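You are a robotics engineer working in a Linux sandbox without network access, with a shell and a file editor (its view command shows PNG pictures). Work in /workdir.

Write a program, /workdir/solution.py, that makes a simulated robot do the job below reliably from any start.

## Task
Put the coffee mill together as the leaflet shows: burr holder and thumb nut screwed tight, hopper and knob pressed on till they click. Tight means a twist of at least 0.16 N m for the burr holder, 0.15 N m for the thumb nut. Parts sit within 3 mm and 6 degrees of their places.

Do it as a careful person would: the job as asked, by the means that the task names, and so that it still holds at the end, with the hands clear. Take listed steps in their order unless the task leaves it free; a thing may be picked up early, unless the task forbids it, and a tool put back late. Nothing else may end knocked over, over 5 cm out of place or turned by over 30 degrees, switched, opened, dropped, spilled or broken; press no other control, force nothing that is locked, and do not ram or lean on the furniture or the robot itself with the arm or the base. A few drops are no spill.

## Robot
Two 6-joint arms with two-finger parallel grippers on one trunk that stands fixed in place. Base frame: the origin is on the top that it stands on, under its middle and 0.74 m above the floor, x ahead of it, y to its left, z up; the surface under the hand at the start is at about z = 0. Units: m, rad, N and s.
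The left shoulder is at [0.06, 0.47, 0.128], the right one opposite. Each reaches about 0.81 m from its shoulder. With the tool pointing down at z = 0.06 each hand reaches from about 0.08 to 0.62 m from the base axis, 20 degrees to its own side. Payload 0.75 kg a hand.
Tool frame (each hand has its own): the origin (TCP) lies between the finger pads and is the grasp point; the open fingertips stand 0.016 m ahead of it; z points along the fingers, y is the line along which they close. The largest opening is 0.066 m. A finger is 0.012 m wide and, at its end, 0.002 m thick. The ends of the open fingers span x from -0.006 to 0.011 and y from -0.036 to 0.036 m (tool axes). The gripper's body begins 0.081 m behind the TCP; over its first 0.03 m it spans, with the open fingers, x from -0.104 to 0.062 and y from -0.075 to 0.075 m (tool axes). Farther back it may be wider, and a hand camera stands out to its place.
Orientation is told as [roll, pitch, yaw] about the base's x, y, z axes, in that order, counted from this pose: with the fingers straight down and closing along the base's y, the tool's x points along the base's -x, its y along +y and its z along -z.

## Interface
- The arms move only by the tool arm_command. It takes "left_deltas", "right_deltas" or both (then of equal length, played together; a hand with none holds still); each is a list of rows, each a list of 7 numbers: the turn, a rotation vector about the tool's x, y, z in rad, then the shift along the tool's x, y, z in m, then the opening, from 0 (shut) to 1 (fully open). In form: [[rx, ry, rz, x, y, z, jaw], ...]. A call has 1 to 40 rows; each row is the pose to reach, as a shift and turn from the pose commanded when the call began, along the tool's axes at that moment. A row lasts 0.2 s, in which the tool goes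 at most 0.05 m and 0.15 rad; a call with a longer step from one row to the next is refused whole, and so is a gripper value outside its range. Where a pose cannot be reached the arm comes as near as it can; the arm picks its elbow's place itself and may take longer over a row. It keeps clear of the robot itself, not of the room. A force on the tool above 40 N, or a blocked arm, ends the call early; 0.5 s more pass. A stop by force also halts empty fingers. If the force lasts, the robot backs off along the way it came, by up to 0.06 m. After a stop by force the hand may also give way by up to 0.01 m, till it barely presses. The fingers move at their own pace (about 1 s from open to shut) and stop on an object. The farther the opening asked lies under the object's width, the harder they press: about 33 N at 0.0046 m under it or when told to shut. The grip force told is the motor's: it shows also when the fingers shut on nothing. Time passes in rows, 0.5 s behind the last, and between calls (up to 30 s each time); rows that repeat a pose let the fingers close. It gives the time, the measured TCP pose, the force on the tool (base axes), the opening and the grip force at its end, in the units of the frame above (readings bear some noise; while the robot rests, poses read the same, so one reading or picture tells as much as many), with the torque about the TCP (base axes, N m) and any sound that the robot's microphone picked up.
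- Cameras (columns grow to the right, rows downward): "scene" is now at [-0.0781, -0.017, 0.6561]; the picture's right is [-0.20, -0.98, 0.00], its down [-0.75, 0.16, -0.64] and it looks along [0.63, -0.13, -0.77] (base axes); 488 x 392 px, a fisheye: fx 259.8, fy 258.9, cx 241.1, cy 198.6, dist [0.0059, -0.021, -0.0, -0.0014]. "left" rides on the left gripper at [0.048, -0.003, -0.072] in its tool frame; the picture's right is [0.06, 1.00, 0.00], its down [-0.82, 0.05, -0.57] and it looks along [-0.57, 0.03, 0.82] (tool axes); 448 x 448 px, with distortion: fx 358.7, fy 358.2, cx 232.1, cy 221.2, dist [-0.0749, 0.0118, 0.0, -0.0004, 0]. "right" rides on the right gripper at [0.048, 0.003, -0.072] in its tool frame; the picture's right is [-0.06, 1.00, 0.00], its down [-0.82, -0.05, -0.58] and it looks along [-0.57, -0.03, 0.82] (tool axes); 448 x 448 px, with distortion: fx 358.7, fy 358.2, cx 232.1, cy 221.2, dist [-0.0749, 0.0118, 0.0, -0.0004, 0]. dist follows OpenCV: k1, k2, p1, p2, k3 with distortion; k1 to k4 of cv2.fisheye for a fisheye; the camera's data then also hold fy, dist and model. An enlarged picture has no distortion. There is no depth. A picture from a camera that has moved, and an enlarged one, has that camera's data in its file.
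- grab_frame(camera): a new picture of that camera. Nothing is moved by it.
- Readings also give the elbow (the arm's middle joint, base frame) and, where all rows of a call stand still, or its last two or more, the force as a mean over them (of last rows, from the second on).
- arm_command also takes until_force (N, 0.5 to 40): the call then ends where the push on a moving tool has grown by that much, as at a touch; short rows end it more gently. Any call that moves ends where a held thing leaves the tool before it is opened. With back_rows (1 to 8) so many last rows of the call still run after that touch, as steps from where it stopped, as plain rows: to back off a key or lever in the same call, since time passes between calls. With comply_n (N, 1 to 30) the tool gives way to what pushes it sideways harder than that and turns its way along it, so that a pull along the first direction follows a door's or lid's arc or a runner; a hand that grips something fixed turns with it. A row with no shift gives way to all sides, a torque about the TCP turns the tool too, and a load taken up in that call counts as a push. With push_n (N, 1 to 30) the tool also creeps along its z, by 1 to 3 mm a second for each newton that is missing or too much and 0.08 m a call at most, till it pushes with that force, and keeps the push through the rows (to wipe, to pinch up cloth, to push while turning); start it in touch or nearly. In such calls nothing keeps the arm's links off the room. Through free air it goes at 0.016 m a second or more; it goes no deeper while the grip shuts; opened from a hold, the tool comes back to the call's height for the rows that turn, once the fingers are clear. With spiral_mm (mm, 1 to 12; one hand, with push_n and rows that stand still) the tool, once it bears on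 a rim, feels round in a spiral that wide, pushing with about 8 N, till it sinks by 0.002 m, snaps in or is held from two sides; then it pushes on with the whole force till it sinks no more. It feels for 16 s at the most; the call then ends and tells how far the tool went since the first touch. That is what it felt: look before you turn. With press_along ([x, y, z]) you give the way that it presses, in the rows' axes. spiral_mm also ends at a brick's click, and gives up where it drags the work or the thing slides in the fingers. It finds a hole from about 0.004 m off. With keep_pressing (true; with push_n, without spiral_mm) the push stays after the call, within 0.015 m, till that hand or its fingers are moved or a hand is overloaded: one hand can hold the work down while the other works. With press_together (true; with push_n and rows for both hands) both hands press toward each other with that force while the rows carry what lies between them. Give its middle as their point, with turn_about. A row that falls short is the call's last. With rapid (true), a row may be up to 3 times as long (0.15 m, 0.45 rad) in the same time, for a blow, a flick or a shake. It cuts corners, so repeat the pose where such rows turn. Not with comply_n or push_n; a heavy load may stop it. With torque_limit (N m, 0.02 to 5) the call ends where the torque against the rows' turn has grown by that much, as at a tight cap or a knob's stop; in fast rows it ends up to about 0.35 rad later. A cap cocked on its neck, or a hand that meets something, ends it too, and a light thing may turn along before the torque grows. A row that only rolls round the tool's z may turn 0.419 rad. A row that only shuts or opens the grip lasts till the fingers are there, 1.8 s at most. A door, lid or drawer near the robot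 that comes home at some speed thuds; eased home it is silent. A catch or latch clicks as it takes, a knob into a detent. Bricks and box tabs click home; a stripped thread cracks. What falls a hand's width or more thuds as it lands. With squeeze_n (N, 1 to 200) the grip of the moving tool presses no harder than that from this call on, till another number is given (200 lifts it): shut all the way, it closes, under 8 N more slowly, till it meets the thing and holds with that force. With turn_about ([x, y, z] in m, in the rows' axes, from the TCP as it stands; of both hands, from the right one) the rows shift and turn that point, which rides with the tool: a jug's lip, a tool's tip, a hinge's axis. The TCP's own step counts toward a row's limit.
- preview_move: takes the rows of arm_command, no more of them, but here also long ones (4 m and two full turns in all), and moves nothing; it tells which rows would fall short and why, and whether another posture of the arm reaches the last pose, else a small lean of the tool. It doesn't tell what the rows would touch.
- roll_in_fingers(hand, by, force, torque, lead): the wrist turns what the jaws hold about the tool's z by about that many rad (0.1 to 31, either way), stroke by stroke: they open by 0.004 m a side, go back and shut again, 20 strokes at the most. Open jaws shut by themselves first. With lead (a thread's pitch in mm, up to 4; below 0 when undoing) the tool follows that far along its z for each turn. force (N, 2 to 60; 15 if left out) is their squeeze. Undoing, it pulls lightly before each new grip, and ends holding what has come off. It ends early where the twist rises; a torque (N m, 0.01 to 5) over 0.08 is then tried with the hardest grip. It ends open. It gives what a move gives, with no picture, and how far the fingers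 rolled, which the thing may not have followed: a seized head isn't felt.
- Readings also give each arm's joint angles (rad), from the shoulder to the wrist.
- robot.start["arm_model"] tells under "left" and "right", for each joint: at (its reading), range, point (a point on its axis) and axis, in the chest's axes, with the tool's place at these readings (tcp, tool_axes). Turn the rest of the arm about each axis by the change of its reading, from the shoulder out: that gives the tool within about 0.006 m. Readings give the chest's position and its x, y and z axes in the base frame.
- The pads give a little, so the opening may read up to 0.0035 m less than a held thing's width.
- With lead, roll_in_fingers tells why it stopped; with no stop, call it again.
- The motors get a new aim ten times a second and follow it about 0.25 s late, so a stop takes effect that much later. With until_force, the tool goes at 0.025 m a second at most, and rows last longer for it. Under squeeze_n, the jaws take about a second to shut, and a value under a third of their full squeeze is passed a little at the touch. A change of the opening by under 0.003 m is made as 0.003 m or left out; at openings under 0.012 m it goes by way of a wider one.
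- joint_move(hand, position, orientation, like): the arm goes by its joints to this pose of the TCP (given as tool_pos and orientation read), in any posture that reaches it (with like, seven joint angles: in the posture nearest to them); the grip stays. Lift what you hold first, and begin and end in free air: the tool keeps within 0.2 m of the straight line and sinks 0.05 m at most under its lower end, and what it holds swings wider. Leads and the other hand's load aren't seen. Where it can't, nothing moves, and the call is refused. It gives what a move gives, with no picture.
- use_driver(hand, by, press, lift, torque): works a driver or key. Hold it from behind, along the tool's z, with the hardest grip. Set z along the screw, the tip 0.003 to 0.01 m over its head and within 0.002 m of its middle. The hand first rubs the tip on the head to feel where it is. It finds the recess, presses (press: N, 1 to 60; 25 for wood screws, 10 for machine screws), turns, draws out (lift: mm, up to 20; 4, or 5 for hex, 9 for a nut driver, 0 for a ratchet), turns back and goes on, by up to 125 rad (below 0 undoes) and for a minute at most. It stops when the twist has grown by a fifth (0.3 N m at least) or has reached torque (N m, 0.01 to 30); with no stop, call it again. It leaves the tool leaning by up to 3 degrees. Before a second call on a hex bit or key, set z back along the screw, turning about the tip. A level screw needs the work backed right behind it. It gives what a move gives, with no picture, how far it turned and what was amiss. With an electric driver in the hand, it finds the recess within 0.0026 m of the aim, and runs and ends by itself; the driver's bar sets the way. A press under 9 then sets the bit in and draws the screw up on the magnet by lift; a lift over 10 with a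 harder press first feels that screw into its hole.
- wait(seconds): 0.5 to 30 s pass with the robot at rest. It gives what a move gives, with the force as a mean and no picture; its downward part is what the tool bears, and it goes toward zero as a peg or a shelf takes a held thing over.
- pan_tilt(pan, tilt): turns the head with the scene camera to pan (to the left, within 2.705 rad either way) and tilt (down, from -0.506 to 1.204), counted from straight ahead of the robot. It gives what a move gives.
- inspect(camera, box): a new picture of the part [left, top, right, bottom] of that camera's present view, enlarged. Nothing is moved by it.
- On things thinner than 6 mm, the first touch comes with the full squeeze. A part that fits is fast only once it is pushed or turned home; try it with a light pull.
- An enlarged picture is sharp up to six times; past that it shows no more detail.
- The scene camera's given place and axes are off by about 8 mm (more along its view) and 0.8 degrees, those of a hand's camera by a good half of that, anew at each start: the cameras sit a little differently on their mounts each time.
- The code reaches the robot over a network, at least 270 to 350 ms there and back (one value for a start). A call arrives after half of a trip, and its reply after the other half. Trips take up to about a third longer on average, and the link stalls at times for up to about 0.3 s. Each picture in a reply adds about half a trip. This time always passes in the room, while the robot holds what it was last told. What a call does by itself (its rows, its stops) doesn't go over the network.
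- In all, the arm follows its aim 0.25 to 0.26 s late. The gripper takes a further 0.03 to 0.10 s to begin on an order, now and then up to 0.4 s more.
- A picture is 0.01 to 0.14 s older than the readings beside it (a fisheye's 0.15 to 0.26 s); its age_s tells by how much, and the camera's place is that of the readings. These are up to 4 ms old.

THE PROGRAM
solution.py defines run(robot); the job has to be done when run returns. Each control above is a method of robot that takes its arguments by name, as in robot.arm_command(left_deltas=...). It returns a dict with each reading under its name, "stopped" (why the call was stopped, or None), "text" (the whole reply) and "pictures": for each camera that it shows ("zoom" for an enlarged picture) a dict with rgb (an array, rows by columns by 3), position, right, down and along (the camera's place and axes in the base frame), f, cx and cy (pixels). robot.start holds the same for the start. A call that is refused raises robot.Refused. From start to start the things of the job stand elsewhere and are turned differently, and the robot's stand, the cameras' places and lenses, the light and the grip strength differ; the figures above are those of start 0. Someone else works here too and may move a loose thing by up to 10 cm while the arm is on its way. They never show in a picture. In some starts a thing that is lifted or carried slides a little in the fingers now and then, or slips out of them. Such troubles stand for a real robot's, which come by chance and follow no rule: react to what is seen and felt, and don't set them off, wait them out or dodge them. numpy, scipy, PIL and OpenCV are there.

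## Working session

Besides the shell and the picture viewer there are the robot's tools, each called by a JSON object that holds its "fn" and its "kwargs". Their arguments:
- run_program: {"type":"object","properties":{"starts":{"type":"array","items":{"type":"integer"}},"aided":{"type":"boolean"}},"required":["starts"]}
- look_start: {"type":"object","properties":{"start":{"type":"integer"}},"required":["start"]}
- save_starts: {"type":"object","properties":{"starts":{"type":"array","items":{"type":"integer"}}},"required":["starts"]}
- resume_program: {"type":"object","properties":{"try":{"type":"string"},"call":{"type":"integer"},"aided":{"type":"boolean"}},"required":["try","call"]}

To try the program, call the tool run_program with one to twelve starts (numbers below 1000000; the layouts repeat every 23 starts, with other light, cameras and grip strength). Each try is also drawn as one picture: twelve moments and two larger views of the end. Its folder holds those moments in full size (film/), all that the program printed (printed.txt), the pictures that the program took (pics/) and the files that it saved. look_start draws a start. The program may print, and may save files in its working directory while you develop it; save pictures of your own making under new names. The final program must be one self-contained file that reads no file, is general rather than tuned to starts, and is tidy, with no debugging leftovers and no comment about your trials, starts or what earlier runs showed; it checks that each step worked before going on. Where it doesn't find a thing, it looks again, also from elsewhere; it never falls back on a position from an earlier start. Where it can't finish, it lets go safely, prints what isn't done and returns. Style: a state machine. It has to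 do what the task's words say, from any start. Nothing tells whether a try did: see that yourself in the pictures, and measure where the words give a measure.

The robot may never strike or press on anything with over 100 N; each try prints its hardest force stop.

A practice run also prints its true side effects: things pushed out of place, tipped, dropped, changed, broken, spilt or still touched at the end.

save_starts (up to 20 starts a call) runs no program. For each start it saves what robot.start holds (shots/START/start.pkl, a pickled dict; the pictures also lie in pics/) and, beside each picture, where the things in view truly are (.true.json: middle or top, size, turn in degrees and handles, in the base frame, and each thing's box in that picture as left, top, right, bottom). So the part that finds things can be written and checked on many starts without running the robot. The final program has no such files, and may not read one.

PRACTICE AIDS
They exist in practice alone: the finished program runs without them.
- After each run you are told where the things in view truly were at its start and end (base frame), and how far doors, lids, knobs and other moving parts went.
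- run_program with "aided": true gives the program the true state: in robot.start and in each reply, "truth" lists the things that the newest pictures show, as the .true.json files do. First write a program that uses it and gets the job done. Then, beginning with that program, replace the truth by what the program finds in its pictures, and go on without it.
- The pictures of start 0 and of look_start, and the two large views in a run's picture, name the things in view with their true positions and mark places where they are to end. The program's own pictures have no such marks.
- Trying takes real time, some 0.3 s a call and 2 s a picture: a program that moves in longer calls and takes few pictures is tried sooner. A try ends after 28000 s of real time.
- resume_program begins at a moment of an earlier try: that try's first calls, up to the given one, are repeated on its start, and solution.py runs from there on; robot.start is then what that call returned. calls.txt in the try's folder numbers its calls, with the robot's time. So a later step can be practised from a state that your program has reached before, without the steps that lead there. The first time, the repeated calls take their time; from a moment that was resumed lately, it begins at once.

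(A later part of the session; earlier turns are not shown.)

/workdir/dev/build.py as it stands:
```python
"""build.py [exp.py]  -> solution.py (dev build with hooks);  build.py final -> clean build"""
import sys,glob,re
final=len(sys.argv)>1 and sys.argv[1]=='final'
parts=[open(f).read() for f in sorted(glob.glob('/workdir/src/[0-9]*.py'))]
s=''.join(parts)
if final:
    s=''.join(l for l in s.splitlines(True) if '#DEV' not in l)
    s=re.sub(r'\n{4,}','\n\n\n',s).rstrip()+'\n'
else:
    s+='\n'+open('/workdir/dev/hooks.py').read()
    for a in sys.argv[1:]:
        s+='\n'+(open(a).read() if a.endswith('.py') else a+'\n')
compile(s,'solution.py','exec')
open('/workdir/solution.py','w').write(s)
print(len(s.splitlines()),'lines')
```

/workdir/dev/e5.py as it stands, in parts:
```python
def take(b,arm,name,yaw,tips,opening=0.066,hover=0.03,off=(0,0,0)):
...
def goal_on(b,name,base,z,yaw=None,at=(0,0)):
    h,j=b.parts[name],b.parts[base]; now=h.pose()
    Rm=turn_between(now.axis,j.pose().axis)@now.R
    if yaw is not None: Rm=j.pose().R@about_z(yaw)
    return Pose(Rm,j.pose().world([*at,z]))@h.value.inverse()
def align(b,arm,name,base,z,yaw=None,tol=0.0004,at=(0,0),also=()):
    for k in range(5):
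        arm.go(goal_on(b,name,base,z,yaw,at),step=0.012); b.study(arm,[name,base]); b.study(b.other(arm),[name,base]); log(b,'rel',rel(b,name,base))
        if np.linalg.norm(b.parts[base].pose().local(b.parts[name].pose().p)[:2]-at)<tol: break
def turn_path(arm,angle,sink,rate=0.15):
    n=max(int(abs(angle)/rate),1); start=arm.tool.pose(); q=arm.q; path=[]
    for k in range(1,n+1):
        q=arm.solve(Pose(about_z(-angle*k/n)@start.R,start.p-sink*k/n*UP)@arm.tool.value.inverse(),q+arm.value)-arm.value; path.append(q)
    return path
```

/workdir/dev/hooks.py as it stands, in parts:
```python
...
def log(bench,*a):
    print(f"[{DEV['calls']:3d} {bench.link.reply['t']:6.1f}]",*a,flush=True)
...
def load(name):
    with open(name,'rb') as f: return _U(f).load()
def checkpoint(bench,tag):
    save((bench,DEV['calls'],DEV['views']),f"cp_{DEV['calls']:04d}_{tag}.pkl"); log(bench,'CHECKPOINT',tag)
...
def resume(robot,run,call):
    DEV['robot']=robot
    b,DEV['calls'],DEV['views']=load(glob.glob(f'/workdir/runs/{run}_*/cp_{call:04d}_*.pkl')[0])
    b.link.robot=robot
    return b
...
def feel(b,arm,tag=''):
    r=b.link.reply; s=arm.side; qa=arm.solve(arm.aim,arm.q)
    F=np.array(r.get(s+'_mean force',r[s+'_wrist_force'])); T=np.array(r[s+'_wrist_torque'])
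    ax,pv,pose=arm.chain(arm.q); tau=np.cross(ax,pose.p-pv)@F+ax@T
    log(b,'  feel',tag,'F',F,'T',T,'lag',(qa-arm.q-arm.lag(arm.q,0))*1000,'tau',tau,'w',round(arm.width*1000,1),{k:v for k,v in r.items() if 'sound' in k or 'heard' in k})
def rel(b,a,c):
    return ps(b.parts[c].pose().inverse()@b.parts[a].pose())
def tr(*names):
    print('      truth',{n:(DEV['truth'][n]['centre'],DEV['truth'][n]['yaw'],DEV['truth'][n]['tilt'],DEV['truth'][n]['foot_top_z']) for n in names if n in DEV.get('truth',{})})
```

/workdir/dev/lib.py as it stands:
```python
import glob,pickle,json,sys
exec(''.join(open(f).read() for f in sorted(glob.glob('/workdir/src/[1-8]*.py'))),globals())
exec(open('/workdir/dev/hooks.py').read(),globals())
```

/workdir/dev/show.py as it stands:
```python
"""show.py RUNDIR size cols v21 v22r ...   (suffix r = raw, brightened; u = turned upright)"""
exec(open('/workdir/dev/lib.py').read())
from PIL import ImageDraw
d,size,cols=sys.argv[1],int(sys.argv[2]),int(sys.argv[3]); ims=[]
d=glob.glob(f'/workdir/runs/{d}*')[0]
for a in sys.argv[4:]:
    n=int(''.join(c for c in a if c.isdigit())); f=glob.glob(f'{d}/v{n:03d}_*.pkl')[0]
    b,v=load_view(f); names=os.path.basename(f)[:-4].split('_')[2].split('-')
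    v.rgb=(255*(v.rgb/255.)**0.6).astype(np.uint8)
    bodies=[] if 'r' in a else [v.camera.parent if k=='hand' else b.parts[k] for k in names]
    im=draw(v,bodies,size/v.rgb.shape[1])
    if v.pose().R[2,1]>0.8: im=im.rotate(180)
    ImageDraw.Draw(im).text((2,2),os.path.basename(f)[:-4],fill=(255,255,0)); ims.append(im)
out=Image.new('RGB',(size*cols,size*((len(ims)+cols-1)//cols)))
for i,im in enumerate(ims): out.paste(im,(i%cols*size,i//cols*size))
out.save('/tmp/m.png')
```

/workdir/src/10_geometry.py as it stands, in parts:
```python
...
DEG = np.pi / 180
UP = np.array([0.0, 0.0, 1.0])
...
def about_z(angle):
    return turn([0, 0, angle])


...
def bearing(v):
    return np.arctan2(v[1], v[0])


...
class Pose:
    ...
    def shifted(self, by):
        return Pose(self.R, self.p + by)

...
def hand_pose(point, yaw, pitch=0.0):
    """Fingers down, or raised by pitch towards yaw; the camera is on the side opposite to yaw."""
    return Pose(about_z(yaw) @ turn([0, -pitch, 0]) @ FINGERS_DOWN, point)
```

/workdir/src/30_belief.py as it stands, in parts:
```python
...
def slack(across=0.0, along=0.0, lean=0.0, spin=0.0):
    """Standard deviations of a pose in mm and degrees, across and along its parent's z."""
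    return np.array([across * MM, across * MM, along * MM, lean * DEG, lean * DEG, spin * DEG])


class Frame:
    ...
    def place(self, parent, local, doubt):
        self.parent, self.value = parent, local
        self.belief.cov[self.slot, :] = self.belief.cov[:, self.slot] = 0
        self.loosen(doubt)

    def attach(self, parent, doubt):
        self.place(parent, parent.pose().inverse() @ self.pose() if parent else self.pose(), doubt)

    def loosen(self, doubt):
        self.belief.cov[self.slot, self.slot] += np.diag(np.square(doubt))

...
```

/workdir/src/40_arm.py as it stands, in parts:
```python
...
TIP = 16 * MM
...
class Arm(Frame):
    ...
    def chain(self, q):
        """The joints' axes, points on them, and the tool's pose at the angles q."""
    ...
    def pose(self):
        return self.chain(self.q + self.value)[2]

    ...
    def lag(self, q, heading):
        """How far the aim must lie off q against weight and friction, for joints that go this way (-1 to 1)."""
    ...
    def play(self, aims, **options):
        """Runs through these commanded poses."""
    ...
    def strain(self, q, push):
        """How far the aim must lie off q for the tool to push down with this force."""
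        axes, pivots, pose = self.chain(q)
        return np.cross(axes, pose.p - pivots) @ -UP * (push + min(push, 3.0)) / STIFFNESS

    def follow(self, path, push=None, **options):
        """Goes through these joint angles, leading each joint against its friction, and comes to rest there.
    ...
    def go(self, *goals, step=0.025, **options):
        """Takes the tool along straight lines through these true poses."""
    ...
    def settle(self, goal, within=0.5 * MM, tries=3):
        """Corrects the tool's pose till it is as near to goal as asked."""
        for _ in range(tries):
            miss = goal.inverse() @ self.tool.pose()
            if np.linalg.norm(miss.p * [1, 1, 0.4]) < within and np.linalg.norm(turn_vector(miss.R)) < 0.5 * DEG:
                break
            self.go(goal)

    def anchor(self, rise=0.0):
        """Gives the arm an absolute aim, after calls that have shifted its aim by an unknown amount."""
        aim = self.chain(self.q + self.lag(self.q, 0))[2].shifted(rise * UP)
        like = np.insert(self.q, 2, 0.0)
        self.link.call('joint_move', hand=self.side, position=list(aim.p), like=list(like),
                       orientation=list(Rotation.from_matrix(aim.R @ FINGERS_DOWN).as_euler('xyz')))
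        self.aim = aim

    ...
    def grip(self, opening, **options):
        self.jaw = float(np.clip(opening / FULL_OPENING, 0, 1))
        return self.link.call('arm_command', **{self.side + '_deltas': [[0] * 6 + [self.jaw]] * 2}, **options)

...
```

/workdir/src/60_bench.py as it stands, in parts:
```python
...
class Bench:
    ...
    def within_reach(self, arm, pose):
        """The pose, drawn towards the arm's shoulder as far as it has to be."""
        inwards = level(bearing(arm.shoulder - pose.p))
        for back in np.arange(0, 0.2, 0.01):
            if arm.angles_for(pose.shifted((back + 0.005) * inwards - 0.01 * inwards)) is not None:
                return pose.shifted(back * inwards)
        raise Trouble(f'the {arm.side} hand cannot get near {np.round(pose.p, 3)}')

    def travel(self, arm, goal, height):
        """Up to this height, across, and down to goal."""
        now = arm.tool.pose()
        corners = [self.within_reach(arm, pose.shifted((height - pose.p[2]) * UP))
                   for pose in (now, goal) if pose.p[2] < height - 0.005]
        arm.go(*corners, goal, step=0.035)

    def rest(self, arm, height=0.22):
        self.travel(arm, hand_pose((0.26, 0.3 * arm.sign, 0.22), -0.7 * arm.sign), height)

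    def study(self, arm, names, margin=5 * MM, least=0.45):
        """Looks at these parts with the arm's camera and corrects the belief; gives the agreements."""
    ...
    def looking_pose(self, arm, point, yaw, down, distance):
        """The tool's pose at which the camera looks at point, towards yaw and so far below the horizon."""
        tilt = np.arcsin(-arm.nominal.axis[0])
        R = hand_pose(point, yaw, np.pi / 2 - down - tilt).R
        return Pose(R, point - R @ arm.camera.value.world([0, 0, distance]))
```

View /tmp/m.png

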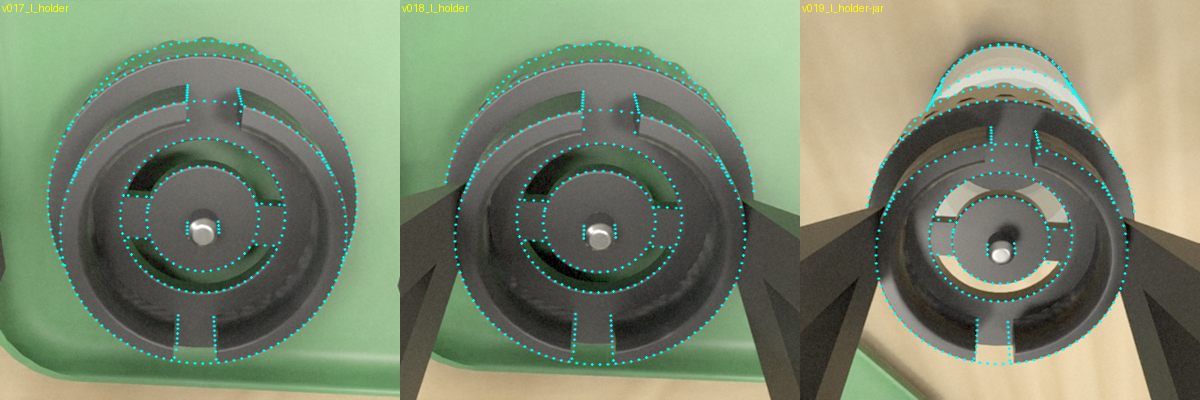

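```bash
cd /workdir && cat > dev/e7.py <<'E'
def run(robot):
    b=resume(robot,'013',82); L,R=b.arms; P=b.parts; h,j=P['holder'],P['jar']
    def chk():
        h.loosen(slack(0.3,1,0.5,3)); j.loosen(slack(1.5,0.1,0.3)); b.study(L,['holder']); b.study(R,['holder','jar']); log(b,'rel',rel(b,'holder','jar')); tr('holder','jar')
    L.follow([L.q]*2,push=0); L.grip(0.060); h.attach(j,slack(0.5,0.3,0.3,1))
    g=L.tool.pose(); L.go(Pose(about_z(np.pi-0.01)@g.R,g.p+[0,0,0.001]),step=0.01); b.study(L,['holder']); 
    L.settle(hand_pose(h.pose().p+[0,0,0.0185+TIP],L.tool.pose().yaw+np.pi))
    L.grip(0); h.attach(L.tool,slack(0.5,0.3,0.3,1)); j.loosen(slack(1,0,0)); chk(); checkpoint(b,'regrip')
    for k in range(8):
        r=L.follow(turn_path(L,0.6,0.0004,0.06),push=15,torque_limit=0.2); feel(b,L)
        if r['stopped']: print(r['text'][:300]); break
    chk(); checkpoint(b,'tight')
    q0=L.q.copy()
    for d in (0.01,0.02,0.03,0.04,0.06,0.08,0.12,0.2):
        L.play([L.chain(q0+L.lag(q0,0)+L.strain(q0,15)+[0,0,0,0,0,d])[2]]*3); feel(b,L,d); print((L.q-q0)*1000)
    chk()
E
python3 dev/build.py dev/e5.py dev/e7.py
```

```text
937 lines
```

{"fn": "resume_program", "kwargs": {"try": "013_start2", "call": 82, "aided": true}}

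```text
start 2: the program ran to its end; ended at 239 s after 30 calls; force stops 0; side effects: mill holder is still touched; picture: runs/014_start2/film.png
truly, at the start (base frame, m): coffee mill jar middle [0.295, -0.132, 0.036], turned 67.0 degrees; mill spindle middle [0.403, -0.272, 0.045], turned 73.0 degrees; ring burr middle [0.372, 0.181, 0.015], turned 142.0 degrees; mill crank middle [0.305, -0.294, 0.017], turned -103.0 degrees; burr holder middle [0.323, 0.071, 0.019], turned 112.0 degrees; mill hopper middle [0.373, -0.357, 0.029], turned 73.0 degrees; thumb nut middle [0.407, 0.102, 0.013], turned 112.0 degrees; crank knob middle [0.286, 0.153, 0.021], turned 112.0 degrees; dish tray middle [0.346, 0.125, 0.006], turned -68.0 degrees; dish tray middle [0.345, -0.306, 0.006], turned -107.0 degrees; leaflet middle [0.592, -0.2, 0.133], turned -86.0 degrees
truly, at the end (base frame, m): coffee mill jar middle [0.164, 0.003, 0.036], turned 100.0 degrees; mill spindle middle [0.403, -0.272, 0.045], turned 73.0 degrees; ring burr middle [0.372, 0.181, 0.015], turned 142.0 degrees; mill crank middle [0.305, -0.294, 0.017], turned -103.0 degrees; burr holder middle [0.163, 0.003, 0.075], turned 156.0 degrees; mill hopper middle [0.373, -0.357, 0.029], turned 73.0 degrees; thumb nut middle [0.407, 0.102, 0.013], turned 112.0 degrees; crank knob middle [0.286, 0.153, 0.021], turned 112.0 degrees; dish tray middle [0.346, 0.125, 0.006], turned -68.0 degrees; dish tray middle [0.345, -0.306, 0.006], turned -107.0 degrees
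043_r_holder-jar [0.75, 0.83] [0.5, 0.3, 34.4] lean [0.1, -1.3] yaw -179.3 | [164.6, 2.4, 0.1] lean [-0.1, 0.5] yaw 0.0
[102  222.0] rel [-1.1, -3.8, 59.5] lean [-0.0, -0.5] yaw 109.7
      truth {'holder': ([0.165, 0.001, 0.074], 111.0, 0, [0.06, 0.089]), 'jar': ([0.165, 0.002, 0.036], 94.0, 0, [0.0, 0.072])}
[102  222.0] CHECKPOINT tight
[103  226.5]   feel 0.01 F [ 0.43  3.41 13.85] T [-0.41  0.23 -0.06] lag [  -1.51   37.19   16.91    4.77   -9.76 -582.23] tau [-0.51 -6.85 -3.44 -0.05  0.36 -0.05] w 48.6 {}
[  1.51   0.99  -2.53  -1.59   8.53 592.23]
[104  228.0]   feel 0.02 F [ 1.15  2.31 14.86] T [-0.34  0.27 -0.03] lag [  -1.4    36.84   17.51    4.49  -10.51 -583.03] tau [-0.75 -7.29 -3.98 -0.13  0.2  -0.03] w 48.6 {}
[  1.4    1.35  -3.13  -1.31   9.28 603.03]
[105  229.5]   feel 0.03 F [ 0.42  2.01 14.66] T [-0.37  0.27 -0.02] lag [  -1.47   36.99   17.26    4.28  -10.78 -581.06] tau [-0.39 -7.23 -3.99  0.04  0.14 -0.01] w 48.6 {}
[  1.47   1.2   -2.87  -1.1    9.56 611.06]
[106  230.9]   feel 0.04 F [ 0.74  2.38 14.52] T [-0.36  0.25 -0.01] lag [  -1.59   36.68   17.42    4.05  -11.07 -580.11] tau [-0.59 -7.15 -3.86 -0.06  0.21 -0.  ] w 48.6 {}
[  1.59   1.51  -3.03  -0.87   9.84 620.11]
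[107  232.4]   feel 0.06 F [ 0.44  2.73 14.74] T [-0.41  0.17 -0.04] lag [  -2.13   37.27   16.77    4.89  -10.42 -579.92] tau [-0.46 -7.3  -3.88 -0.09  0.22 -0.03] w 48.6 {}
[  2.13   0.92  -2.38  -1.71   9.19 639.92]
[108  233.8]   feel 0.08 F [ 0.14  3.02 14.46] T [-0.42  0.2  -0.06] lag [  -2.3    36.66   17.77    4.28  -11.91 -582.9 ] tau [-0.33 -7.16 -3.71 -0.01  0.28 -0.05] w 48.6 {}
[  2.3    1.53  -3.39  -1.1   10.68 662.9 ]
[109  235.3]   feel 0.12 F [ 0.6   2.97 14.72] T [-0.45  0.16 -0.05] lag [  -3.05   36.57   17.9     4.61  -12.42 -583.77] tau [-0.55 -7.33 -3.86 -0.13  0.22 -0.04] w 48.6 {}
[  3.05   1.61  -3.52  -1.43  11.2  703.77]
[110  236.8]   feel 0.2 F [ 0.12  3.22 13.61] T [-0.49  0.16 -0.03] lag [  -3.99   36.5    17.97    5.5   -13.37 -580.99] tau [-0.37 -6.83 -3.49 -0.03  0.25 -0.02] w 48.6 {}
[  3.99   1.68  -3.58  -2.31  12.15 781.  ]
[111  236.8] v044_l_holder [0.79] [0.4, 0.3, 34.1] lean [0.1, -1.2] yaw -179.3
[112  236.8] v045_r_holder-jar [0.73, 0.82] [0.4, 0.3, 34.2] lean [0.2, -1.2] yaw -179.3 | [162.8, 3.5, -0.1] lean [-0.3, -0.4] yaw -0.0
[112  236.8] rel [-0.7, -2.4, 60.2] lean [-0.0, 0.2] yaw 154.2
      truth {'holder': ([0.163, 0.003, 0.075], 156.0, 1, [0.06, 0.09]), 'jar': ([0.164, 0.003, 0.036], 100.0, 0, [0.0, 0.073])}
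```

```bash
cd /workdir && dev/p 014 '_[lr]_holder-jar|_l_holder ' | head -24
```

```text
[ 92 193.3] rel [0.3, -1.6, 61.9] lean [-0.3, -0.1] yaw -46.8
 truth {'holder': ([0.166, 0.0, 0.077], -47.0, 0, [0.062, 0.091]), 'jar': ([0.166, 0.001, 0.036], 95.0, 0, [0.0, 0.072])}
[ 92 193.3] CHECKPOINT regrip
[ 93 199.7] feel F [-0.5 1. 13.8] T [-0.15 0.07 0.06] lag [ 0.09 39.69 11.33 0.41 1.31 -5.45] tau [ 0.06 -6.7 -3.8 0.09 0.15 0.06] w 48.6 {}
[ 94 203.1] feel F [ 0.7 -4.3 18.8] T [0.26 0.08 0.1 ] lag [-0.38 40. 11.53 0.67 1.35 -5.28] tau [ 0.05 -8.86 -6.31 -0.01 -0.52 0.09] w 48.6 {}
[ 95 206.7] feel F [ 0.5 -4.6 18.6] T [0.22 0.05 0.07] lag [-0.58 39.04 13.45 2.68 -1.21 -6.05] tau [ 0.2 -8.82 -6.37 0. -0.62 0.06] w 48.6 {}
[ 96 210.2] feel F [-0.8 2.2 13.5] T [-0.25 -0.23 0.05] lag [ 0.08 39.29 13.43 1.57 -2. -4.73] tau [ 0.08 -6.68 -3.55 -0.17 0.22 0.06] w 48.6 {}
[ 97 213.6] feel F [ 0.5 -4.3 18.5] T [0.17 0.05 0.05] lag [ 1.21 39.58 12.27 0.22 -0.31 -5.18] tau [ 0.19 -8.81 -6.32 0. -0.62 0.04] w 48.6 {}
[ 98 216.5] feel F [ 1.5 -4.1 17.4] T [0.03 0.07 0.06] lag [ -1.02 37.08 16.3 4.63 -3.33 -67.36] tau [-0.31 -8.42 -6.14 -0.15 -0.76 0.06] w 48.6 {}
[ 99 217.9] feel F [ 2.5 -3.7 19.3] T [-0.02 0.19 0.09] lag [ -1.24 38.01 16.14 4.58 -4.37 -593.81] tau [-0.85 -9.34 -6.66 -0.24 -0.73 0.09] w 48.6 {}
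[100 222.0] feel F [ 1.9 -2.8 18.2] T [-0.05 0.23 0.01] lag [ -7.16 39.21 14.16 16.47 -3.75 -600.51] tau [-0.59 -8.79 -6.09 -0.18 -0.56 0.01] w 48.6 {}
[102 222.0] rel [-1.1, -3.8, 59.5] lean [-0.0, -0.5] yaw 109.7
 truth {'holder': ([0.165, 0.001, 0.074], 111.0, 0, [0.06, 0.089]), 'jar': ([0.165, 0.002, 0.036], 94.0, 0, [0.0, 0.072])}
[102 222.0] CHECKPOINT tight
[103 226.5] feel 0.01 F [ 0.43 3.41 13.85] T [-0.41 0.23 -0.06] lag [ -1.51 37.19 16.91 4.77 -9.76 -582.23] tau [-0.51 -6.85 -3.44 -0.05 0.36 -0.05] w 48.6 {}
[ 1.51 0.99 -2.53 -1.59 8.53 592.23]
[104 228.0] feel 0.02 F [ 1.15 2.31 14.86] T [-0.34 0.27 -0.03] lag [ -1.4 36.84 17.51 4.49 -10.51 -583.03] tau [-0.75 -7.29 -3.98 -0.13 0.2 -0.03] w 48.6 {}
[ 1.4 1.35 -3.13 -1.31 9.28 603.03]
[105 229.5] feel 0.03 F [ 0.42 2.01 14.66] T [-0.37 0.27 -0.02] lag [ -1.47 36.99 17.26 4.28 -10.78 -581.06] tau [-0.39 -7.23 -3.99 0.04 0.14 -0.01] w 48.6 {}
[ 1.47 1.2 -2.87 -1.1 9.56 611.06]
[106 230.9] feel 0.04 F [ 0.74 2.38 14.52] T [-0.36 0.25 -0.01] lag [ -1.59 36.68 17.42 4.05 -11.07 -580.11] tau [-0.59 -7.15 -3.86 -0.06 0.21 -0. ] w 48.6 {}
[ 1.59 1.51 -3.03 -0.87 9.84 620.11]
[107 232.4] feel 0.06 F [ 0.44 2.73 14.74] T [-0.41 0.17 -0.04] lag [ -2.13 37.27 16.77 4.89 -10.42 -579.92] tau [-0.46 -7.3 -3.88 -0.09 0.22 -0.03] w 48.6 {}
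[ 2.13 0.92 -2.38 -1.71 9.19 639.92]
```

```bash
cd /workdir && cat > dev/e7.py <<'E'
def run(robot):
    b=resume(robot,'013',82); L,R=b.arms; P=b.parts; h,j=P['holder'],P['jar']
    print(L.q,L.limits)
    def chk():
        h.loosen(slack(0.3,1,0.5,3)); j.loosen(slack(0.7,0.1,0.3)); b.study(L,['holder']); b.study(R,['holder','jar']); log(b,'rel',rel(b,'holder','jar')); tr('holder','jar')
    L.follow([L.q]*2,push=0); L.grip(0.060); h.attach(j,slack(0.5,0.3,0.3,1))
    L.follow(turn_path(L,-np.pi-0.8,-0.001,0.14)); L.follow(turn_path(L,-1.55,-0.0,0.14));
    g=L.tool.pose(); L.settle(hand_pose(h.pose().p+[0,0,0.0185+TIP],L.tool.pose().yaw+np.pi))
    L.grip(0); h.attach(L.tool,slack(0.5,0.3,0.3,1)); j.loosen(slack(1,0,0)); chk(); checkpoint(b,'regrip'); print(L.q)
    for k in range(9):
        r=L.follow(turn_path(L,0.58,0.0004,0.06),push=15,torque_limit=0.2); feel(b,L)
        if r['stopped']: print(r['text'][:300]); break
    chk(); checkpoint(b,'tight')
    L.anchor()
    q0=L.q.copy()
    for d in (0.01,0.02,0.03,0.04,0.06,0.08,0.12,0.2):
        L.play([L.chain(q0+L.lag(q0,0)+L.strain(q0,15)+[0,0,0,0,0,d])[2]]*3); feel(b,L,d)
    chk()
E
python3 dev/build.py dev/e5.py dev/e7.py
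```

```text
939 lines
```

{"fn": "resume_program", "kwargs": {"try": "013_start2", "call": 82, "aided": true}}

```text
start 2: the program ran to its end; ended at 247 s after 33 calls; force stops 0; side effects: mill holder is still touched; picture: runs/015_start2/film.png
truly, at the start (base frame, m): coffee mill jar middle [0.295, -0.132, 0.036], turned 67.0 degrees; mill spindle middle [0.403, -0.272, 0.045], turned 73.0 degrees; ring burr middle [0.372, 0.181, 0.015], turned 142.0 degrees; mill crank middle [0.305, -0.294, 0.017], turned -103.0 degrees; burr holder middle [0.323, 0.071, 0.019], turned 112.0 degrees; mill hopper middle [0.373, -0.357, 0.029], turned 73.0 degrees; thumb nut middle [0.407, 0.102, 0.013], turned 112.0 degrees; crank knob middle [0.286, 0.153, 0.021], turned 112.0 degrees; dish tray middle [0.346, 0.125, 0.006], turned -68.0 degrees; dish tray middle [0.345, -0.306, 0.006], turned -107.0 degrees; leaflet middle [0.592, -0.2, 0.133], turned -86.0 degrees
truly, at the end (base frame, m): coffee mill jar middle [0.162, 0.006, 0.036], turned 71.0 degrees; mill spindle middle [0.403, -0.272, 0.045], turned 73.0 degrees; ring burr middle [0.372, 0.181, 0.015], turned 142.0 degrees; mill crank middle [0.305, -0.294, 0.017], turned -103.0 degrees; burr holder middle [0.162, 0.006, 0.074], turned 48.0 degrees; mill hopper middle [0.373, -0.357, 0.029], turned 73.0 degrees; thumb nut middle [0.407, 0.102, 0.013], turned 112.0 degrees; crank knob middle [0.286, 0.153, 0.021], turned 112.0 degrees; dish tray middle [0.346, 0.125, 0.006], turned -68.0 degrees; dish tray middle [0.345, -0.306, 0.006], turned -107.0 degrees
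  0.] tau [-0.67 -1.31 -1.38 -0.35 -0.28 -0.07] w 48.6 {}
t: 230.7
left_tool_pos: [0.1687, 0.0087, 0.0943]
left_orientation: [-0.009, 0.023, 2.916]
left_wrist_force: [2.1, -2.2, 3.1]
left_wrist_torque: [0.24, 0.04, -0.06]
left_grip_width: 0.0486
left_gripper_force: 27.8
left_joint angles: [1.349, 0.45, 0.0, 1.386, -0.026, 1.306, -2.011]
left_elbow: [0.1, 0
[103  230.7] v041_l_holder [0.78] [-2.5, -0.1, 34.0] lean [-0.1, -0.2] yaw -46.7
[104  230.7] v042_r_holder-jar [0.75, 0.28] [-2.5, -0.1, 34.0] lean [-0.0, 0.0] yaw -46.6 | [164.9, 1.2, -0.1] lean [0.7, 0.3] yaw 0.0
[104  230.7] rel [-5.1, 3.2, 58.8] lean [-0.7, 0.1] yaw 37.6
      truth {'holder': ([0.162, 0.005, 0.074], 37.0, 0, [0.059, 0.088]), 'jar': ([0.162, 0.005, 0.036], 65.0, 0, [0.0, 0.072])}
[104  230.7] CHECKPOINT tight
[106  235.0]   feel 0.01 F [ 0.71 -3.12 15.55] T [-0.05  0.08 -0.07] lag [ 0.52 38.59 13.01  0.93  2.58  8.72] tau [ 0.08 -7.51 -5.43 -0.01 -0.68 -0.07] w 48.6 {}
[107  236.5]   feel 0.02 F [ 1.06 -1.55 15.04] T [-0.07  0.08 -0.14] lag [-0.41 39.5  11.81  2.84  3.45  9.26] tau [-0.18 -7.23 -4.9  -0.16 -0.41 -0.14] w 48.6 {}
[108  237.9]   feel 0.03 F [ 0.17 -0.93 15.02] T [-0.06 -0.17 -0.14] lag [ 0.6  39.04 12.26  0.96  2.57 16.8 ] tau [ 0.16 -7.24 -4.71 -0.25 -0.29 -0.14] w 48.6 {}
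[109  239.4]   feel 0.04 F [-0.24  2.27 13.  ] T [-0.16  0.02 -0.24] lag [ 0.38 39.79 11.35  1.52  3.7  13.42] tau [ 0.1  -6.23 -3.29 -0.12  0.29 -0.24] w 48.6 {}
[110  240.8]   feel 0.06 F [ 0.03  2.43 12.7 ] T [-0.19 -0.18 -0.22] lag [ 0.2  39.02 12.62  1.94  2.05 24.15] tau [-0.06 -6.16 -3.25 -0.36  0.24 -0.21] w 48.6 {}
[111  242.3]   feel 0.08 F [ 1.34 -2.92 16.72] T [ 0.28 -0.04 -0.31] lag [-0.16 40.1  10.47  2.56  3.76 19.59] tau [ 0.01 -7.76 -5.46 -0.4  -0.38 -0.32] w 48.6 {}
[112  243.7]   feel 0.12 F [ 0.01  2.49 12.95] T [-0.21 -0.1  -0.29] lag [-0.48 39.24 11.86  3.93  1.56 19.93] tau [ 0.01 -6.27 -3.3  -0.3   0.25 -0.28] w 48.6 {}
[113  245.2]   feel 0.2 F [ 0.63 -0.86 18.03] T [ 0.06  0.04 -0.27] lag [-0.19 39.32 11.73  3.34  1.24 18.4 ] tau [ 0.07 -8.5  -5.43 -0.22 -0.14 -0.27] w 48.6 {}
[114  245.2] v043_l_holder [0.76] [-2.5, -0.3, 34.0] lean [0.2, 0.5] yaw -46.6
[115  245.2] v044_r_holder-jar [0.79, 0.62] [-2.6, -0.3, 34.0] lean [0.2, 0.5] yaw -46.7 | [161.3, 4.1, 0.0] lean [-0.1, 0.7] yaw -0.0
[115  245.2] rel [-0.7, 0.5, 58.5] lean [0.4, -0.6] yaw 48.5
      truth {'holder': ([0.162, 0.006, 0.074], 48.0, 0, [0.059, 0.088]), 'jar': ([0.162, 0.006, 0.036], 71.0, 0, [0.0, 0.072])}
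```

```bash
cd /workdir && dev/p 015 '_[lr]_holder-jar|_l_holder ' | head -28
```

```text
[ 1.35 0.47 1.33 -0.02 1.35 -2.68] [[-3.05 3.05]
 [-1.82 1.22]
 [ 0.03 3.11]
 [-3.05 3.05]
 [-1.83 2.2 ]
 [-3.05 3.05]]
[ 93 196.8] rel [0.4, -2.1, 62.0] lean [-0.2, -0.0] yaw -46.7
 truth {'holder': ([0.167, 0.001, 0.077], -47.0, 1, [0.062, 0.092]), 'jar': ([0.166, 0.001, 0.037], 95.0, 1, [0.0, 0.073])}
[ 93 196.8] CHECKPOINT regrip
[ 1.35 0.48 1.32 -0.03 1.35 2.82]
[ 94 201.9] feel F [-3.3 4.2 12.2] T [-0.42 -0.11 0.01] lag [-2.23 38.65 10.87 -5.94 -1.71 -7.88] tau [ 1.08 -6.14 -2.66 0.4 0.57 0.02] w 48.6 {}
[ 95 205.2] feel F [-0.3 0.2 16.8] T [-0.06 0.01 0.08] lag [-0.87 40.14 11.72 -1.99 -3.18 -6.19] tau [ 0.04 -8.1 -4.81 0.04 0.08 0.08] w 48.6 {}
[ 96 208.5] feel F [ 0.7 0. 17.6] T [-0.14 0.08 0.03] lag [ 0.6 38.45 13.18 0.61 -5.38 -6.83] tau [-0.36 -8.55 -5.18 -0.09 -0.03 0.03] w 48.6 {}
[ 97 212.2] feel F [ 0.8 0.5 16.2] T [-0.06 0.1 0.03] lag [ 1.91 36.93 15.84 1.17 -8.56 -8.09] tau [-0.46 -7.77 -4.55 -0.16 0.16 0.03] w 48.6 {}
[ 98 215.5] feel F [ 1.2 2. 15.5] T [-0.03 -0.02 0.07] lag [ 3.66 41.12 9.57 1.42 -1.37 -2.74] tau [-0.85 -7.37 -3.98 -0.43 0.42 0.07] w 48.6 {}
[ 99 218.9] feel F [ 0.7 2.7 12.8] T [-0.19 0.05 -0.03] lag [ 1.73 41.76 8.62 4.25 2.91 -2.88] tau [-0.59 -6.2 -3.16 -0.28 0.38 -0.02] w 48.6 {}
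[100 223.0] feel F [ 0.3 -5.2 18.5] T [0.29 0.07 0.08] lag [ 1.21 39.24 12.23 -1.65 1.68 -4.46] tau [ 0.35 -8.69 -6.46 0.01 -0.7 0.07] w 48.6 {}
[101 227.8] feel F [-0.1 -1.5 17.2] T [0.19 0.05 0.23] lag [ 0.07 44.88 3.58 -2.23 3.39 -14.49] tau [-0.02 -8.01 -5.19 0.04 -0.08 0.22] w 48.6 {}
 stopped: stopped in row 6 (left hand): the torque grew by the amount asked; the commanded pose is now the measured one
[102 230.7] feel F [ 2.1 -2.2 3.1] T [ 0.24 0.04 -0.06] lag [-0. -0. 0. -0. -0. 0.] tau [-0.67 -1.31 -1.38 -0.35 -0.28 -0.07] w 48.6 {}
t: 230.7
left_tool_pos: [0.1687, 0.0087, 0.0943]
left_orientation: [-0.009, 0.023, 2.916]
left_wrist_force: [2.1, -2.2, 3.1]
left_wrist_torque: [0.24, 0.04, -0.06]
left_grip_width: 0.0486
left_gripper_force: 27.8
left_joint angles: [1.349, 0.45, 0.0, 1.386, -0.026, 1.306, -2.011]
```

```bash
cd /workdir && cat >> dev/e5.py <<'E'
def watch(b,arm,z,down=8,dist=0.23):
    W=b.parts['jar'].pose().p; yaw=bearing(W-arm.shoulder); arm.jaw=1
    return b.looking_pose(arm,np.array([W[0],W[1],z]),yaw,down*DEG,dist)
def natural(arm,p): return bearing(p-arm.shoulder)
def release(b,arm,name,base,opening,rise,doubt=slack(0.7,0.5,0.7,2)):
    arm.follow([arm.q]*2,push=0); arm.grip(opening); b.parts[name].attach(b.parts[base],doubt)
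    arm.go(arm.tool.pose().shifted(rise*UP),step=0.015)
E
cat > dev/e8.py <<'E'
def run(robot):
    b=resume(robot,'015',104); L,R=b.arms; P=b.parts; h,j,s=P['holder'],P['jar'],P['spindle']
    L.anchor(); j.place(None,Pose(np.eye(3),[*h.pose().p[:2],0]),slack(2,0.1,0.1))
    release(b,L,'holder','jar',0.062,0.04); h.place(j,Pose(about_z(h.value.yaw),[0,0,0.059]),slack(0.2,0.4,0.2,2))
    b.study(L,['jar','holder']); b.study(R,['jar','holder'])
    b.rest(R)
    L.go(b.within_reach(L,watch(b,L,0.1).shifted([0,0,0.05])),watch(b,L,0.1)); b.study(L,['jar','holder'])
    take(b,R,'spindle',natural(R,s.pose().p),0.040,0.04)
    W=j.pose().p
    b.travel(R,hand_pose(W+[0,0,0.25],0),0.2); s.loosen(slack(1,1,1,3)); b.study(R,['spindle']); b.study(L,['spindle'])
    checkpoint(b,'spindle_held')
    align(b,R,'spindle','holder',0.0255)
    checkpoint(b,'spindle_above')
    R.go(goal_on(b,'spindle','holder',0.016),step=0.003,push=0); R.follow([R.q]*3,push=3); feel(b,R)
    s.loosen(slack(0.3,0.5,0.5)); j.loosen(slack(0.5)); b.study(R,['spindle','holder']); b.study(L,['spindle','holder','jar']); log(b,rel(b,'spindle','holder')); tr('spindle','holder')
    release(b,R,'spindle','holder',0.04,0.06); b.study(R,['spindle','holder']); b.study(L,['spindle','holder','jar']); log(b,rel(b,'spindle','holder')); tr('spindle','holder')
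    checkpoint(b,'spindle_in')
E
python3 dev/build.py dev/e5.py dev/e8.py
```

```text
945 lines
```

{"fn": "resume_program", "kwargs": {"try": "015_start2", "call": 104, "aided": true}}

```text
start 2: the program ran to its end; ended at 395 s after 67 calls; force stops 0; side effects: none; picture: runs/016_start2/film.png
truly, at the start (base frame, m): coffee mill jar middle [0.295, -0.132, 0.036], turned 67.0 degrees; mill spindle middle [0.403, -0.272, 0.045], turned 73.0 degrees; ring burr middle [0.372, 0.181, 0.015], turned 142.0 degrees; mill crank middle [0.305, -0.294, 0.017], turned -103.0 degrees; burr holder middle [0.323, 0.071, 0.019], turned 112.0 degrees; mill hopper middle [0.373, -0.357, 0.029], turned 73.0 degrees; thumb nut middle [0.407, 0.102, 0.013], turned 112.0 degrees; crank knob middle [0.286, 0.153, 0.021], turned 112.0 degrees; dish tray middle [0.346, 0.125, 0.006], turned -68.0 degrees; dish tray middle [0.345, -0.306, 0.006], turned -107.0 degrees; leaflet middle [0.592, -0.2, 0.133], turned -86.0 degrees
truly, at the end (base frame, m): coffee mill jar middle [0.162, 0.006, 0.036], turned 65.0 degrees; mill spindle middle [0.401, -0.249, 0.045], turned 101.0 degrees; ring burr middle [0.372, 0.181, 0.015], turned 142.0 degrees; mill crank middle [0.305, -0.294, 0.017], turned -103.0 degrees; burr holder middle [0.162, 0.006, 0.074], turned 38.0 degrees; mill hopper middle [0.373, -0.357, 0.029], turned 73.0 degrees; thumb nut middle [0.407, 0.102, 0.013], turned 112.0 degrees; crank knob middle [0.286, 0.153, 0.021], turned 112.0 degrees; dish tray middle [0.346, 0.125, 0.006], turned -68.0 degrees; leaflet middle [0.592, -0.2, 0.133], turned -86.0 degrees; dish tray middle [0.345, -0.306, 0.006], turned -107.0 degrees
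 [0.0, 0.66] [4.4, -16.6, 52.7] lean [-3.6, 4.3] yaw 140.0 | [0.6, -0.3, 58.4] lean [0.1, 0.0] yaw 35.7
[145  355.8] rel [175.6, -361.9, 195.5] lean [-52.7, 5.6] yaw 54.6
[148  359.9] v055_r_spindle-holder [0.28, 0.0] [4.4, -16.6, 52.7] lean [-3.6, 4.3] yaw 140.0 | [0.6, -0.3, 58.4] lean [0.1, 0.0] yaw 35.7
[149  359.9] v056_l_spindle-holder [0.0, 0.66] [4.4, -16.6, 52.7] lean [-3.6, 4.3] yaw 140.0 | [0.6, -0.3, 58.4] lean [0.1, 0.0] yaw 35.7
[149  359.9] rel [175.1, -361.9, 195.1] lean [-52.7, 5.4] yaw 54.4
[152  363.9] v057_r_spindle-holder [0.3, 0.0] [4.4, -16.6, 52.7] lean [-3.6, 4.3] yaw 140.0 | [0.6, -0.3, 58.4] lean [0.1, 0.0] yaw 35.7
[153  363.9] v058_l_spindle-holder [0.0, 0.67] [4.4, -16.6, 52.7] lean [-3.6, 4.3] yaw 140.0 | [0.6, -0.3, 58.4] lean [0.1, 0.0] yaw 35.7
[153  363.9] rel [174.7, -361.7, 194.7] lean [-52.7, 5.3] yaw 54.4
[156  367.9] v059_r_spindle-holder [0.31, 0.0] [4.4, -16.6, 52.7] lean [-3.6, 4.3] yaw 140.0 | [0.6, -0.3, 58.4] lean [0.1, 0.0] yaw 35.7
[157  367.9] v060_l_spindle-holder [0.0, 0.66] [4.4, -16.6, 52.7] lean [-3.6, 4.3] yaw 140.0 | [0.6, -0.3, 58.4] lean [0.1, 0.0] yaw 35.7
[157  367.9] rel [174.2, -361.7, 194.7] lean [-52.7, 5.3] yaw 54.6
[157  367.9] CHECKPOINT spindle_above
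[163  378.6]   feel  F [ 0.5 -0.5  0.1] T [-0.01  0.13  0.07] lag [ -0.59  12.41  11.09 100.86 -24.5  -93.98] tau [-0.27  0.08  0.05  0.04 -0.07  0.04] w 0.0 {}
[164  378.6] v061_r_spindle-holder [0.31, 0.0] [4.4, -16.6, 52.7] lean [-3.6, 4.3] yaw 140.0 | [0.6, -0.3, 58.4] lean [0.1, 0.0] yaw 35.7
[165  378.6] v062_l_spindle-holder-jar [0.0, 0.69, 0.75] [4.4, -16.6, 52.7] lean [-3.6, 4.3] yaw 140.0 | [0.6, -0.3, 58.4] lean [0.1, 0.0] yaw 35.7 | [160.7, 4.4, 0.0] lean [-0.1, 0.0] yaw 0.0
[165  378.6] [170.1, -339.5, 182.5] lean [-51.8, 3.1] yaw 53.9
      truth {'spindle': ([0.401, -0.249, 0.045], 101.0, 0, [0.004, 0.087]), 'holder': ([0.162, 0.006, 0.074], 38.0, 0, [0.059, 0.088])}
[170  394.2] v063_r_spindle-holder [0.0, 0.0] [172.6, -343.3, 191.7] lean [-52.5, 3.6] yaw 55.6 | [0.6, -0.3, 58.4] lean [0.1, 0.0] yaw 35.7
[171  394.2] v064_l_spindle-holder-jar [0.0, 0.64, 0.93] [172.6, -343.3, 191.7] lean [-52.5, 3.6] yaw 55.6 | [0.6, -0.3, 58.4] lean [0.1, 0.0] yaw 35.7 | [160.7, 4.4, 0.0] lean [-0.1, 0.0] yaw 0.0
[171  394.2] [172.6, -343.3, 191.7] lean [-52.5, 3.6] yaw 55.6
      truth {'spindle': ([0.401, -0.249, 0.045], 101.0, 0, [0.004, 0.087]), 'holder': ([0.162, 0.006, 0.074], 38.0, 0, [0.059, 0.088])}
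[171  394.2] CHECKPOINT spindle_in
```

```bash
cd /workdir && dev/p 016 zzz 170 | head -18; python3 dev/show.py 016 400 3 47 48 50r 50 51 52
```

```text
[109 238.6] v043_l_jar-holder [0.66, 0.72] [159.4, 5.4, -0.0] lean [-0.0, -0.0] yaw -0.0 | [0.6, -0.4, 58.7] lean [0.4, -0.0] yaw 36.1
[110 238.6] v044_r_jar-holder [0.76, 0.76] [160.5, 5.0, 0.0] lean [-0.1, 0.0] yaw 0.0 | [0.5, -0.3, 58.5] lean [0.1, -0.1] yaw 35.8
[114 251.2] v045_l_jar-holder [0.8, 0.59] [160.7, 4.4, 0.1] lean [-0.1, 0.0] yaw 0.0 | [0.6, -0.3, 58.4] lean [0.1, 0.0] yaw 35.7
 stopped: stopped in row 8 (right hand): the arm was blocked (arm near the robot's body); the commanded pose is now the measured one
[116 254.6] v046_r_spindle [0.0] [398.4, -274.6, 4.2] lean [-0.0, -0.0] yaw 74.0
[118 262.6] v047_r_spindle [0.85] [396.4, -275.8, 4.4] lean [0.0, -0.0] yaw 72.2
[130 331.4] miss right [-6.02 11.21 -2.09] [ 5.53 -0.79 2.17] F [1.3, 0.5, 1.2]
[131 333.1] width 0.0
[132 333.1] v048_r_spindle [0.11] [4.4, -16.6, 52.7] lean [-3.6, 4.3] yaw 140.0
[136 347.9] v049_r_spindle [0.14] [4.4, -16.6, 52.7] lean [-3.6, 4.3] yaw 140.0
[137 347.9] v050_l_spindle [0.0] [4.4, -16.6, 52.7] lean [-3.6, 4.3] yaw 140.0
[137 347.9] CHECKPOINT spindle_held
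[140 351.8] v051_r_spindle-holder [0.28, 0.0] [4.4, -16.6, 52.7] lean [-3.6, 4.3] yaw 140.0 | [0.6, -0.3, 58.4] lean [0.1, 0.0] yaw 35.7
[141 351.8] v052_l_spindle-holder [0.0, 0.65] [4.4, -16.6, 52.7] lean [-3.6, 4.3] yaw 140.0 | [0.6, -0.3, 58.4] lean [0.1, 0.0] yaw 35.7
[141 351.8] rel [176.0, -361.7, 194.7] lean [-52.7, 5.5] yaw 54.4
[144 355.8] v053_r_spindle-holder [0.29, 0.0] [4.4, -16.6, 52.7] lean [-3.6, 4.3] yaw 140.0 | [0.6, -0.3, 58.4] lean [0.1, 0.0] yaw 35.7
[145 355.8] v054_l_spindle-holder [0.0, 0.66] [4.4, -16.6, 52.7] lean [-3.6, 4.3] yaw 140.0 | [0.6, -0.3, 58.4] lean [0.1, 0.0] yaw 35.7
[145 355.8] rel [175.6, -361.9, 195.5] lean [-52.7, 5.6] yaw 54.6
```

View /tmp/m.png

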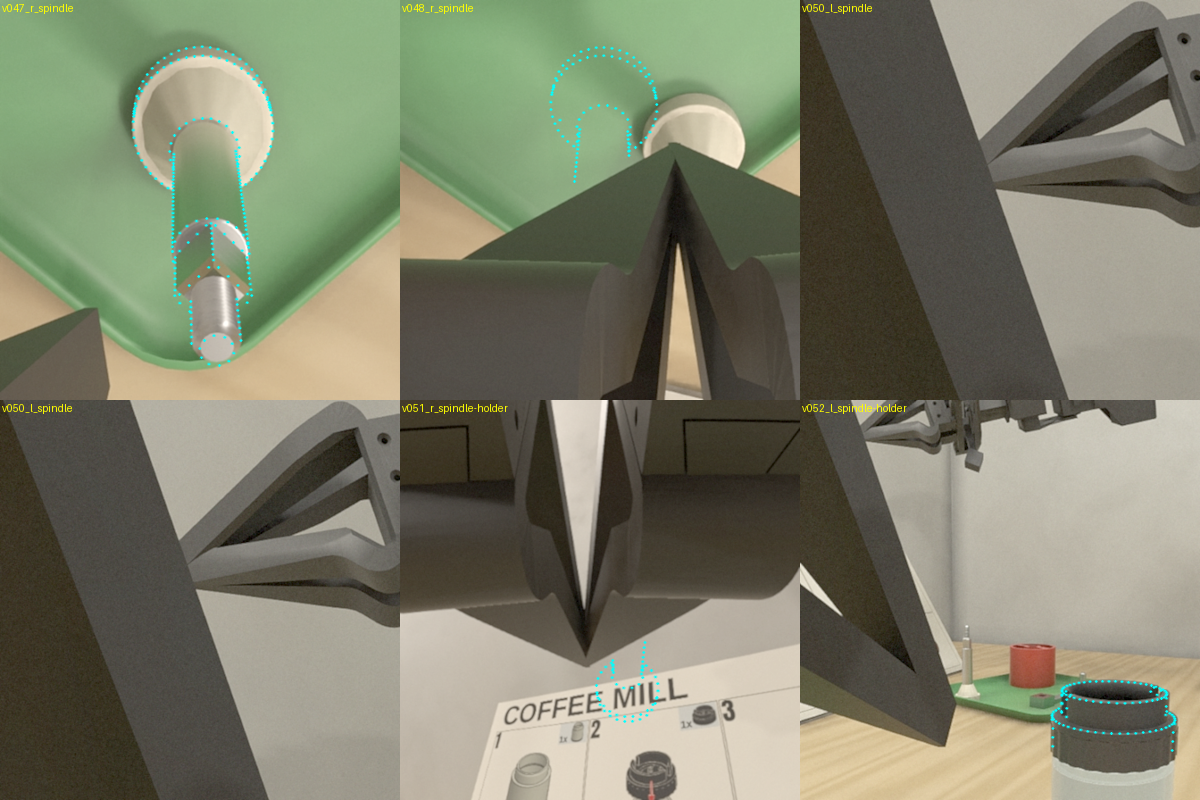

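```bash
cd /workdir && awk '/^--- 11[0-9] /,/^--- 120 /' runs/016_start2/replies.txt | grep -E '^---|right_joint|right_tool_pos|right_ori|left_joint a|stopped|short|could' | head -50 | cut -c1-200; python3 - <<'E'
import pickle
s=pickle.load(open('/workdir/shots/0/start.pkl','rb'))
import numpy as np
np.set_printoptions(precision=3,suppress=True)
for k,v in s['arm_model']['right'].items(): print(k,v)
E
```

```text
--- 110 inspect {'camera': 'right', 'box': [147, 36, 325, 213]}
--- 111 arm_command {'right_deltas': 22}
left_joint angles: [1.349, 0.417, 0.0, 1.3, -0.024, 1.419, -2.009]
right_tool_pos: [0.1282, -0.1273, 0.1381]
right_orientation: [-0.035, -0.971, 1.405]
right_joint angles: [1.384, -0.384, 0.0, 2.588, 0.546, -0.037, -0.559]
right hand out of reach, approached as far as the arm can: row 2 (row 2: the arm can't take that pose from this posture; short by 0.01 m and 0.0 rad)
--- 112 arm_command {'left_deltas': 30}
left_joint angles: [1.393, -0.398, 0.0, 2.529, -0.201, 0.209, 0.134]
right_tool_pos: [0.1282, -0.1264, 0.1413]
right_orientation: [-0.022, -0.977, 1.391]
right_joint angles: [1.386, -0.389, 0.0, 2.583, 0.585, -0.033, -0.588]
--- 113 arm_command {'left_deltas': 6}
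left_joint angles: [1.395, -0.365, 0.0, 2.555, -0.321, 0.152, 0.26]
right_tool_pos: [0.1281, -0.1262, 0.1418]
right_orientation: [-0.022, -0.977, 1.391]
right_joint angles: [1.386, -0.391, 0.0, 2.581, 0.585, -0.033, -0.588]
--- 114 inspect {'camera': 'left', 'box': [143, 36, 322, 215]}
--- 115 arm_command {'right_deltas': 28}
left_joint angles: [1.395, -0.365, 0.0, 2.555, -0.316, 0.152, 0.253]
right_tool_pos: [0.0061, -0.051, 0.1282]
right_orientation: [-1.464, -1.267, -3.138]
right_joint angles: [1.719, 0.176, 0.0, 2.583, 0.047, -1.157, -0.319]
right hand out of reach, approached as far as the arm can: row 7 (row 7: the arm would meet the robot's body; short by 0.003 m and 0.017 rad)
stopped in row 8 (right hand): the arm was blocked (arm near the robot's body); the commanded pose is now the measured one
--- 116 inspect {'camera': 'right', 'box': [304, 145, 448, 289]}
--- 117 arm_command {'right_deltas': 37}
left_joint angles: [1.395, -0.365, 0.0, 2.555, -0.312, 0.152, 0.25]
right_tool_pos: [0.3908, -0.269, 0.1081]
right_orientation: [0.068, -0.074, 0.59]
right_joint angles: [0.508, 0.12, 0.0, 1.833, -3.06, -1.124, 3.023]
right hand out of reach, approached as far as the arm can: row 32 (row 32: joint 4, 6 at its end (1 is at the shoulder); short by 0.008 m and 0.07 rad)
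--- 118 inspect {'camera': 'right', 'box': [134, 36, 286, 188]}
--- 119 arm_command {'right_deltas': 38}
left_joint angles: [1.393, -0.365, 0.0, 2.555, -0.312, 0.152, 0.25]
right_tool_pos: [0.388, -0.2658, 0.0834]
right_orientation: [0.058, -0.124, 0.6]
right_joint angles: [0.522, 0.122, 0.0, 1.923, -3.06, -0.977, 3.016]
--- 120 arm_command {'right_deltas': 30}
at [0.87668, 0.14521, 0.0, 1.22784, 0.00122, 1.78093, 0.87563]
range [[-3.05433, 3.05433], [-1.81514, 1.22173], [0.0, 0.0], [0.03491, 3.10669], [-3.05433, 3.05433], [-1.8326, 2.19911], [-3.05433, 3.05433]]
point [[0.06, -0.47, -0.048], [0.06, -0.47, 0.0], [0.06, -0.47, 0.0], [0.1255, -0.3913, 0.2883], [0.2509, -0.2406, 0.3275], [0.3136, -0.1652, 0.3472], [0.3127, -0.1662, 0.2424]]
axis [[0.0, 0.0, 1.0], [-0.7686, 0.6397, 0.0], [0.0, 0.0, 0.0], [-0.7686, 0.6397, 0.0], [0.6273, 0.7537, 0.1964], [-0.7688, 0.6395, 0.0012], [-0.0089, -0.0088, -0.9999]]
slides [False, False, False, False, False, False, False]
tcp [0.3119, -0.167, 0.1474]
tool_axes [[-1.0, -0.0005, 0.0081], [-0.0005, 1.0, -0.0088], [-0.0081, -0.0088, -0.9999]]
```

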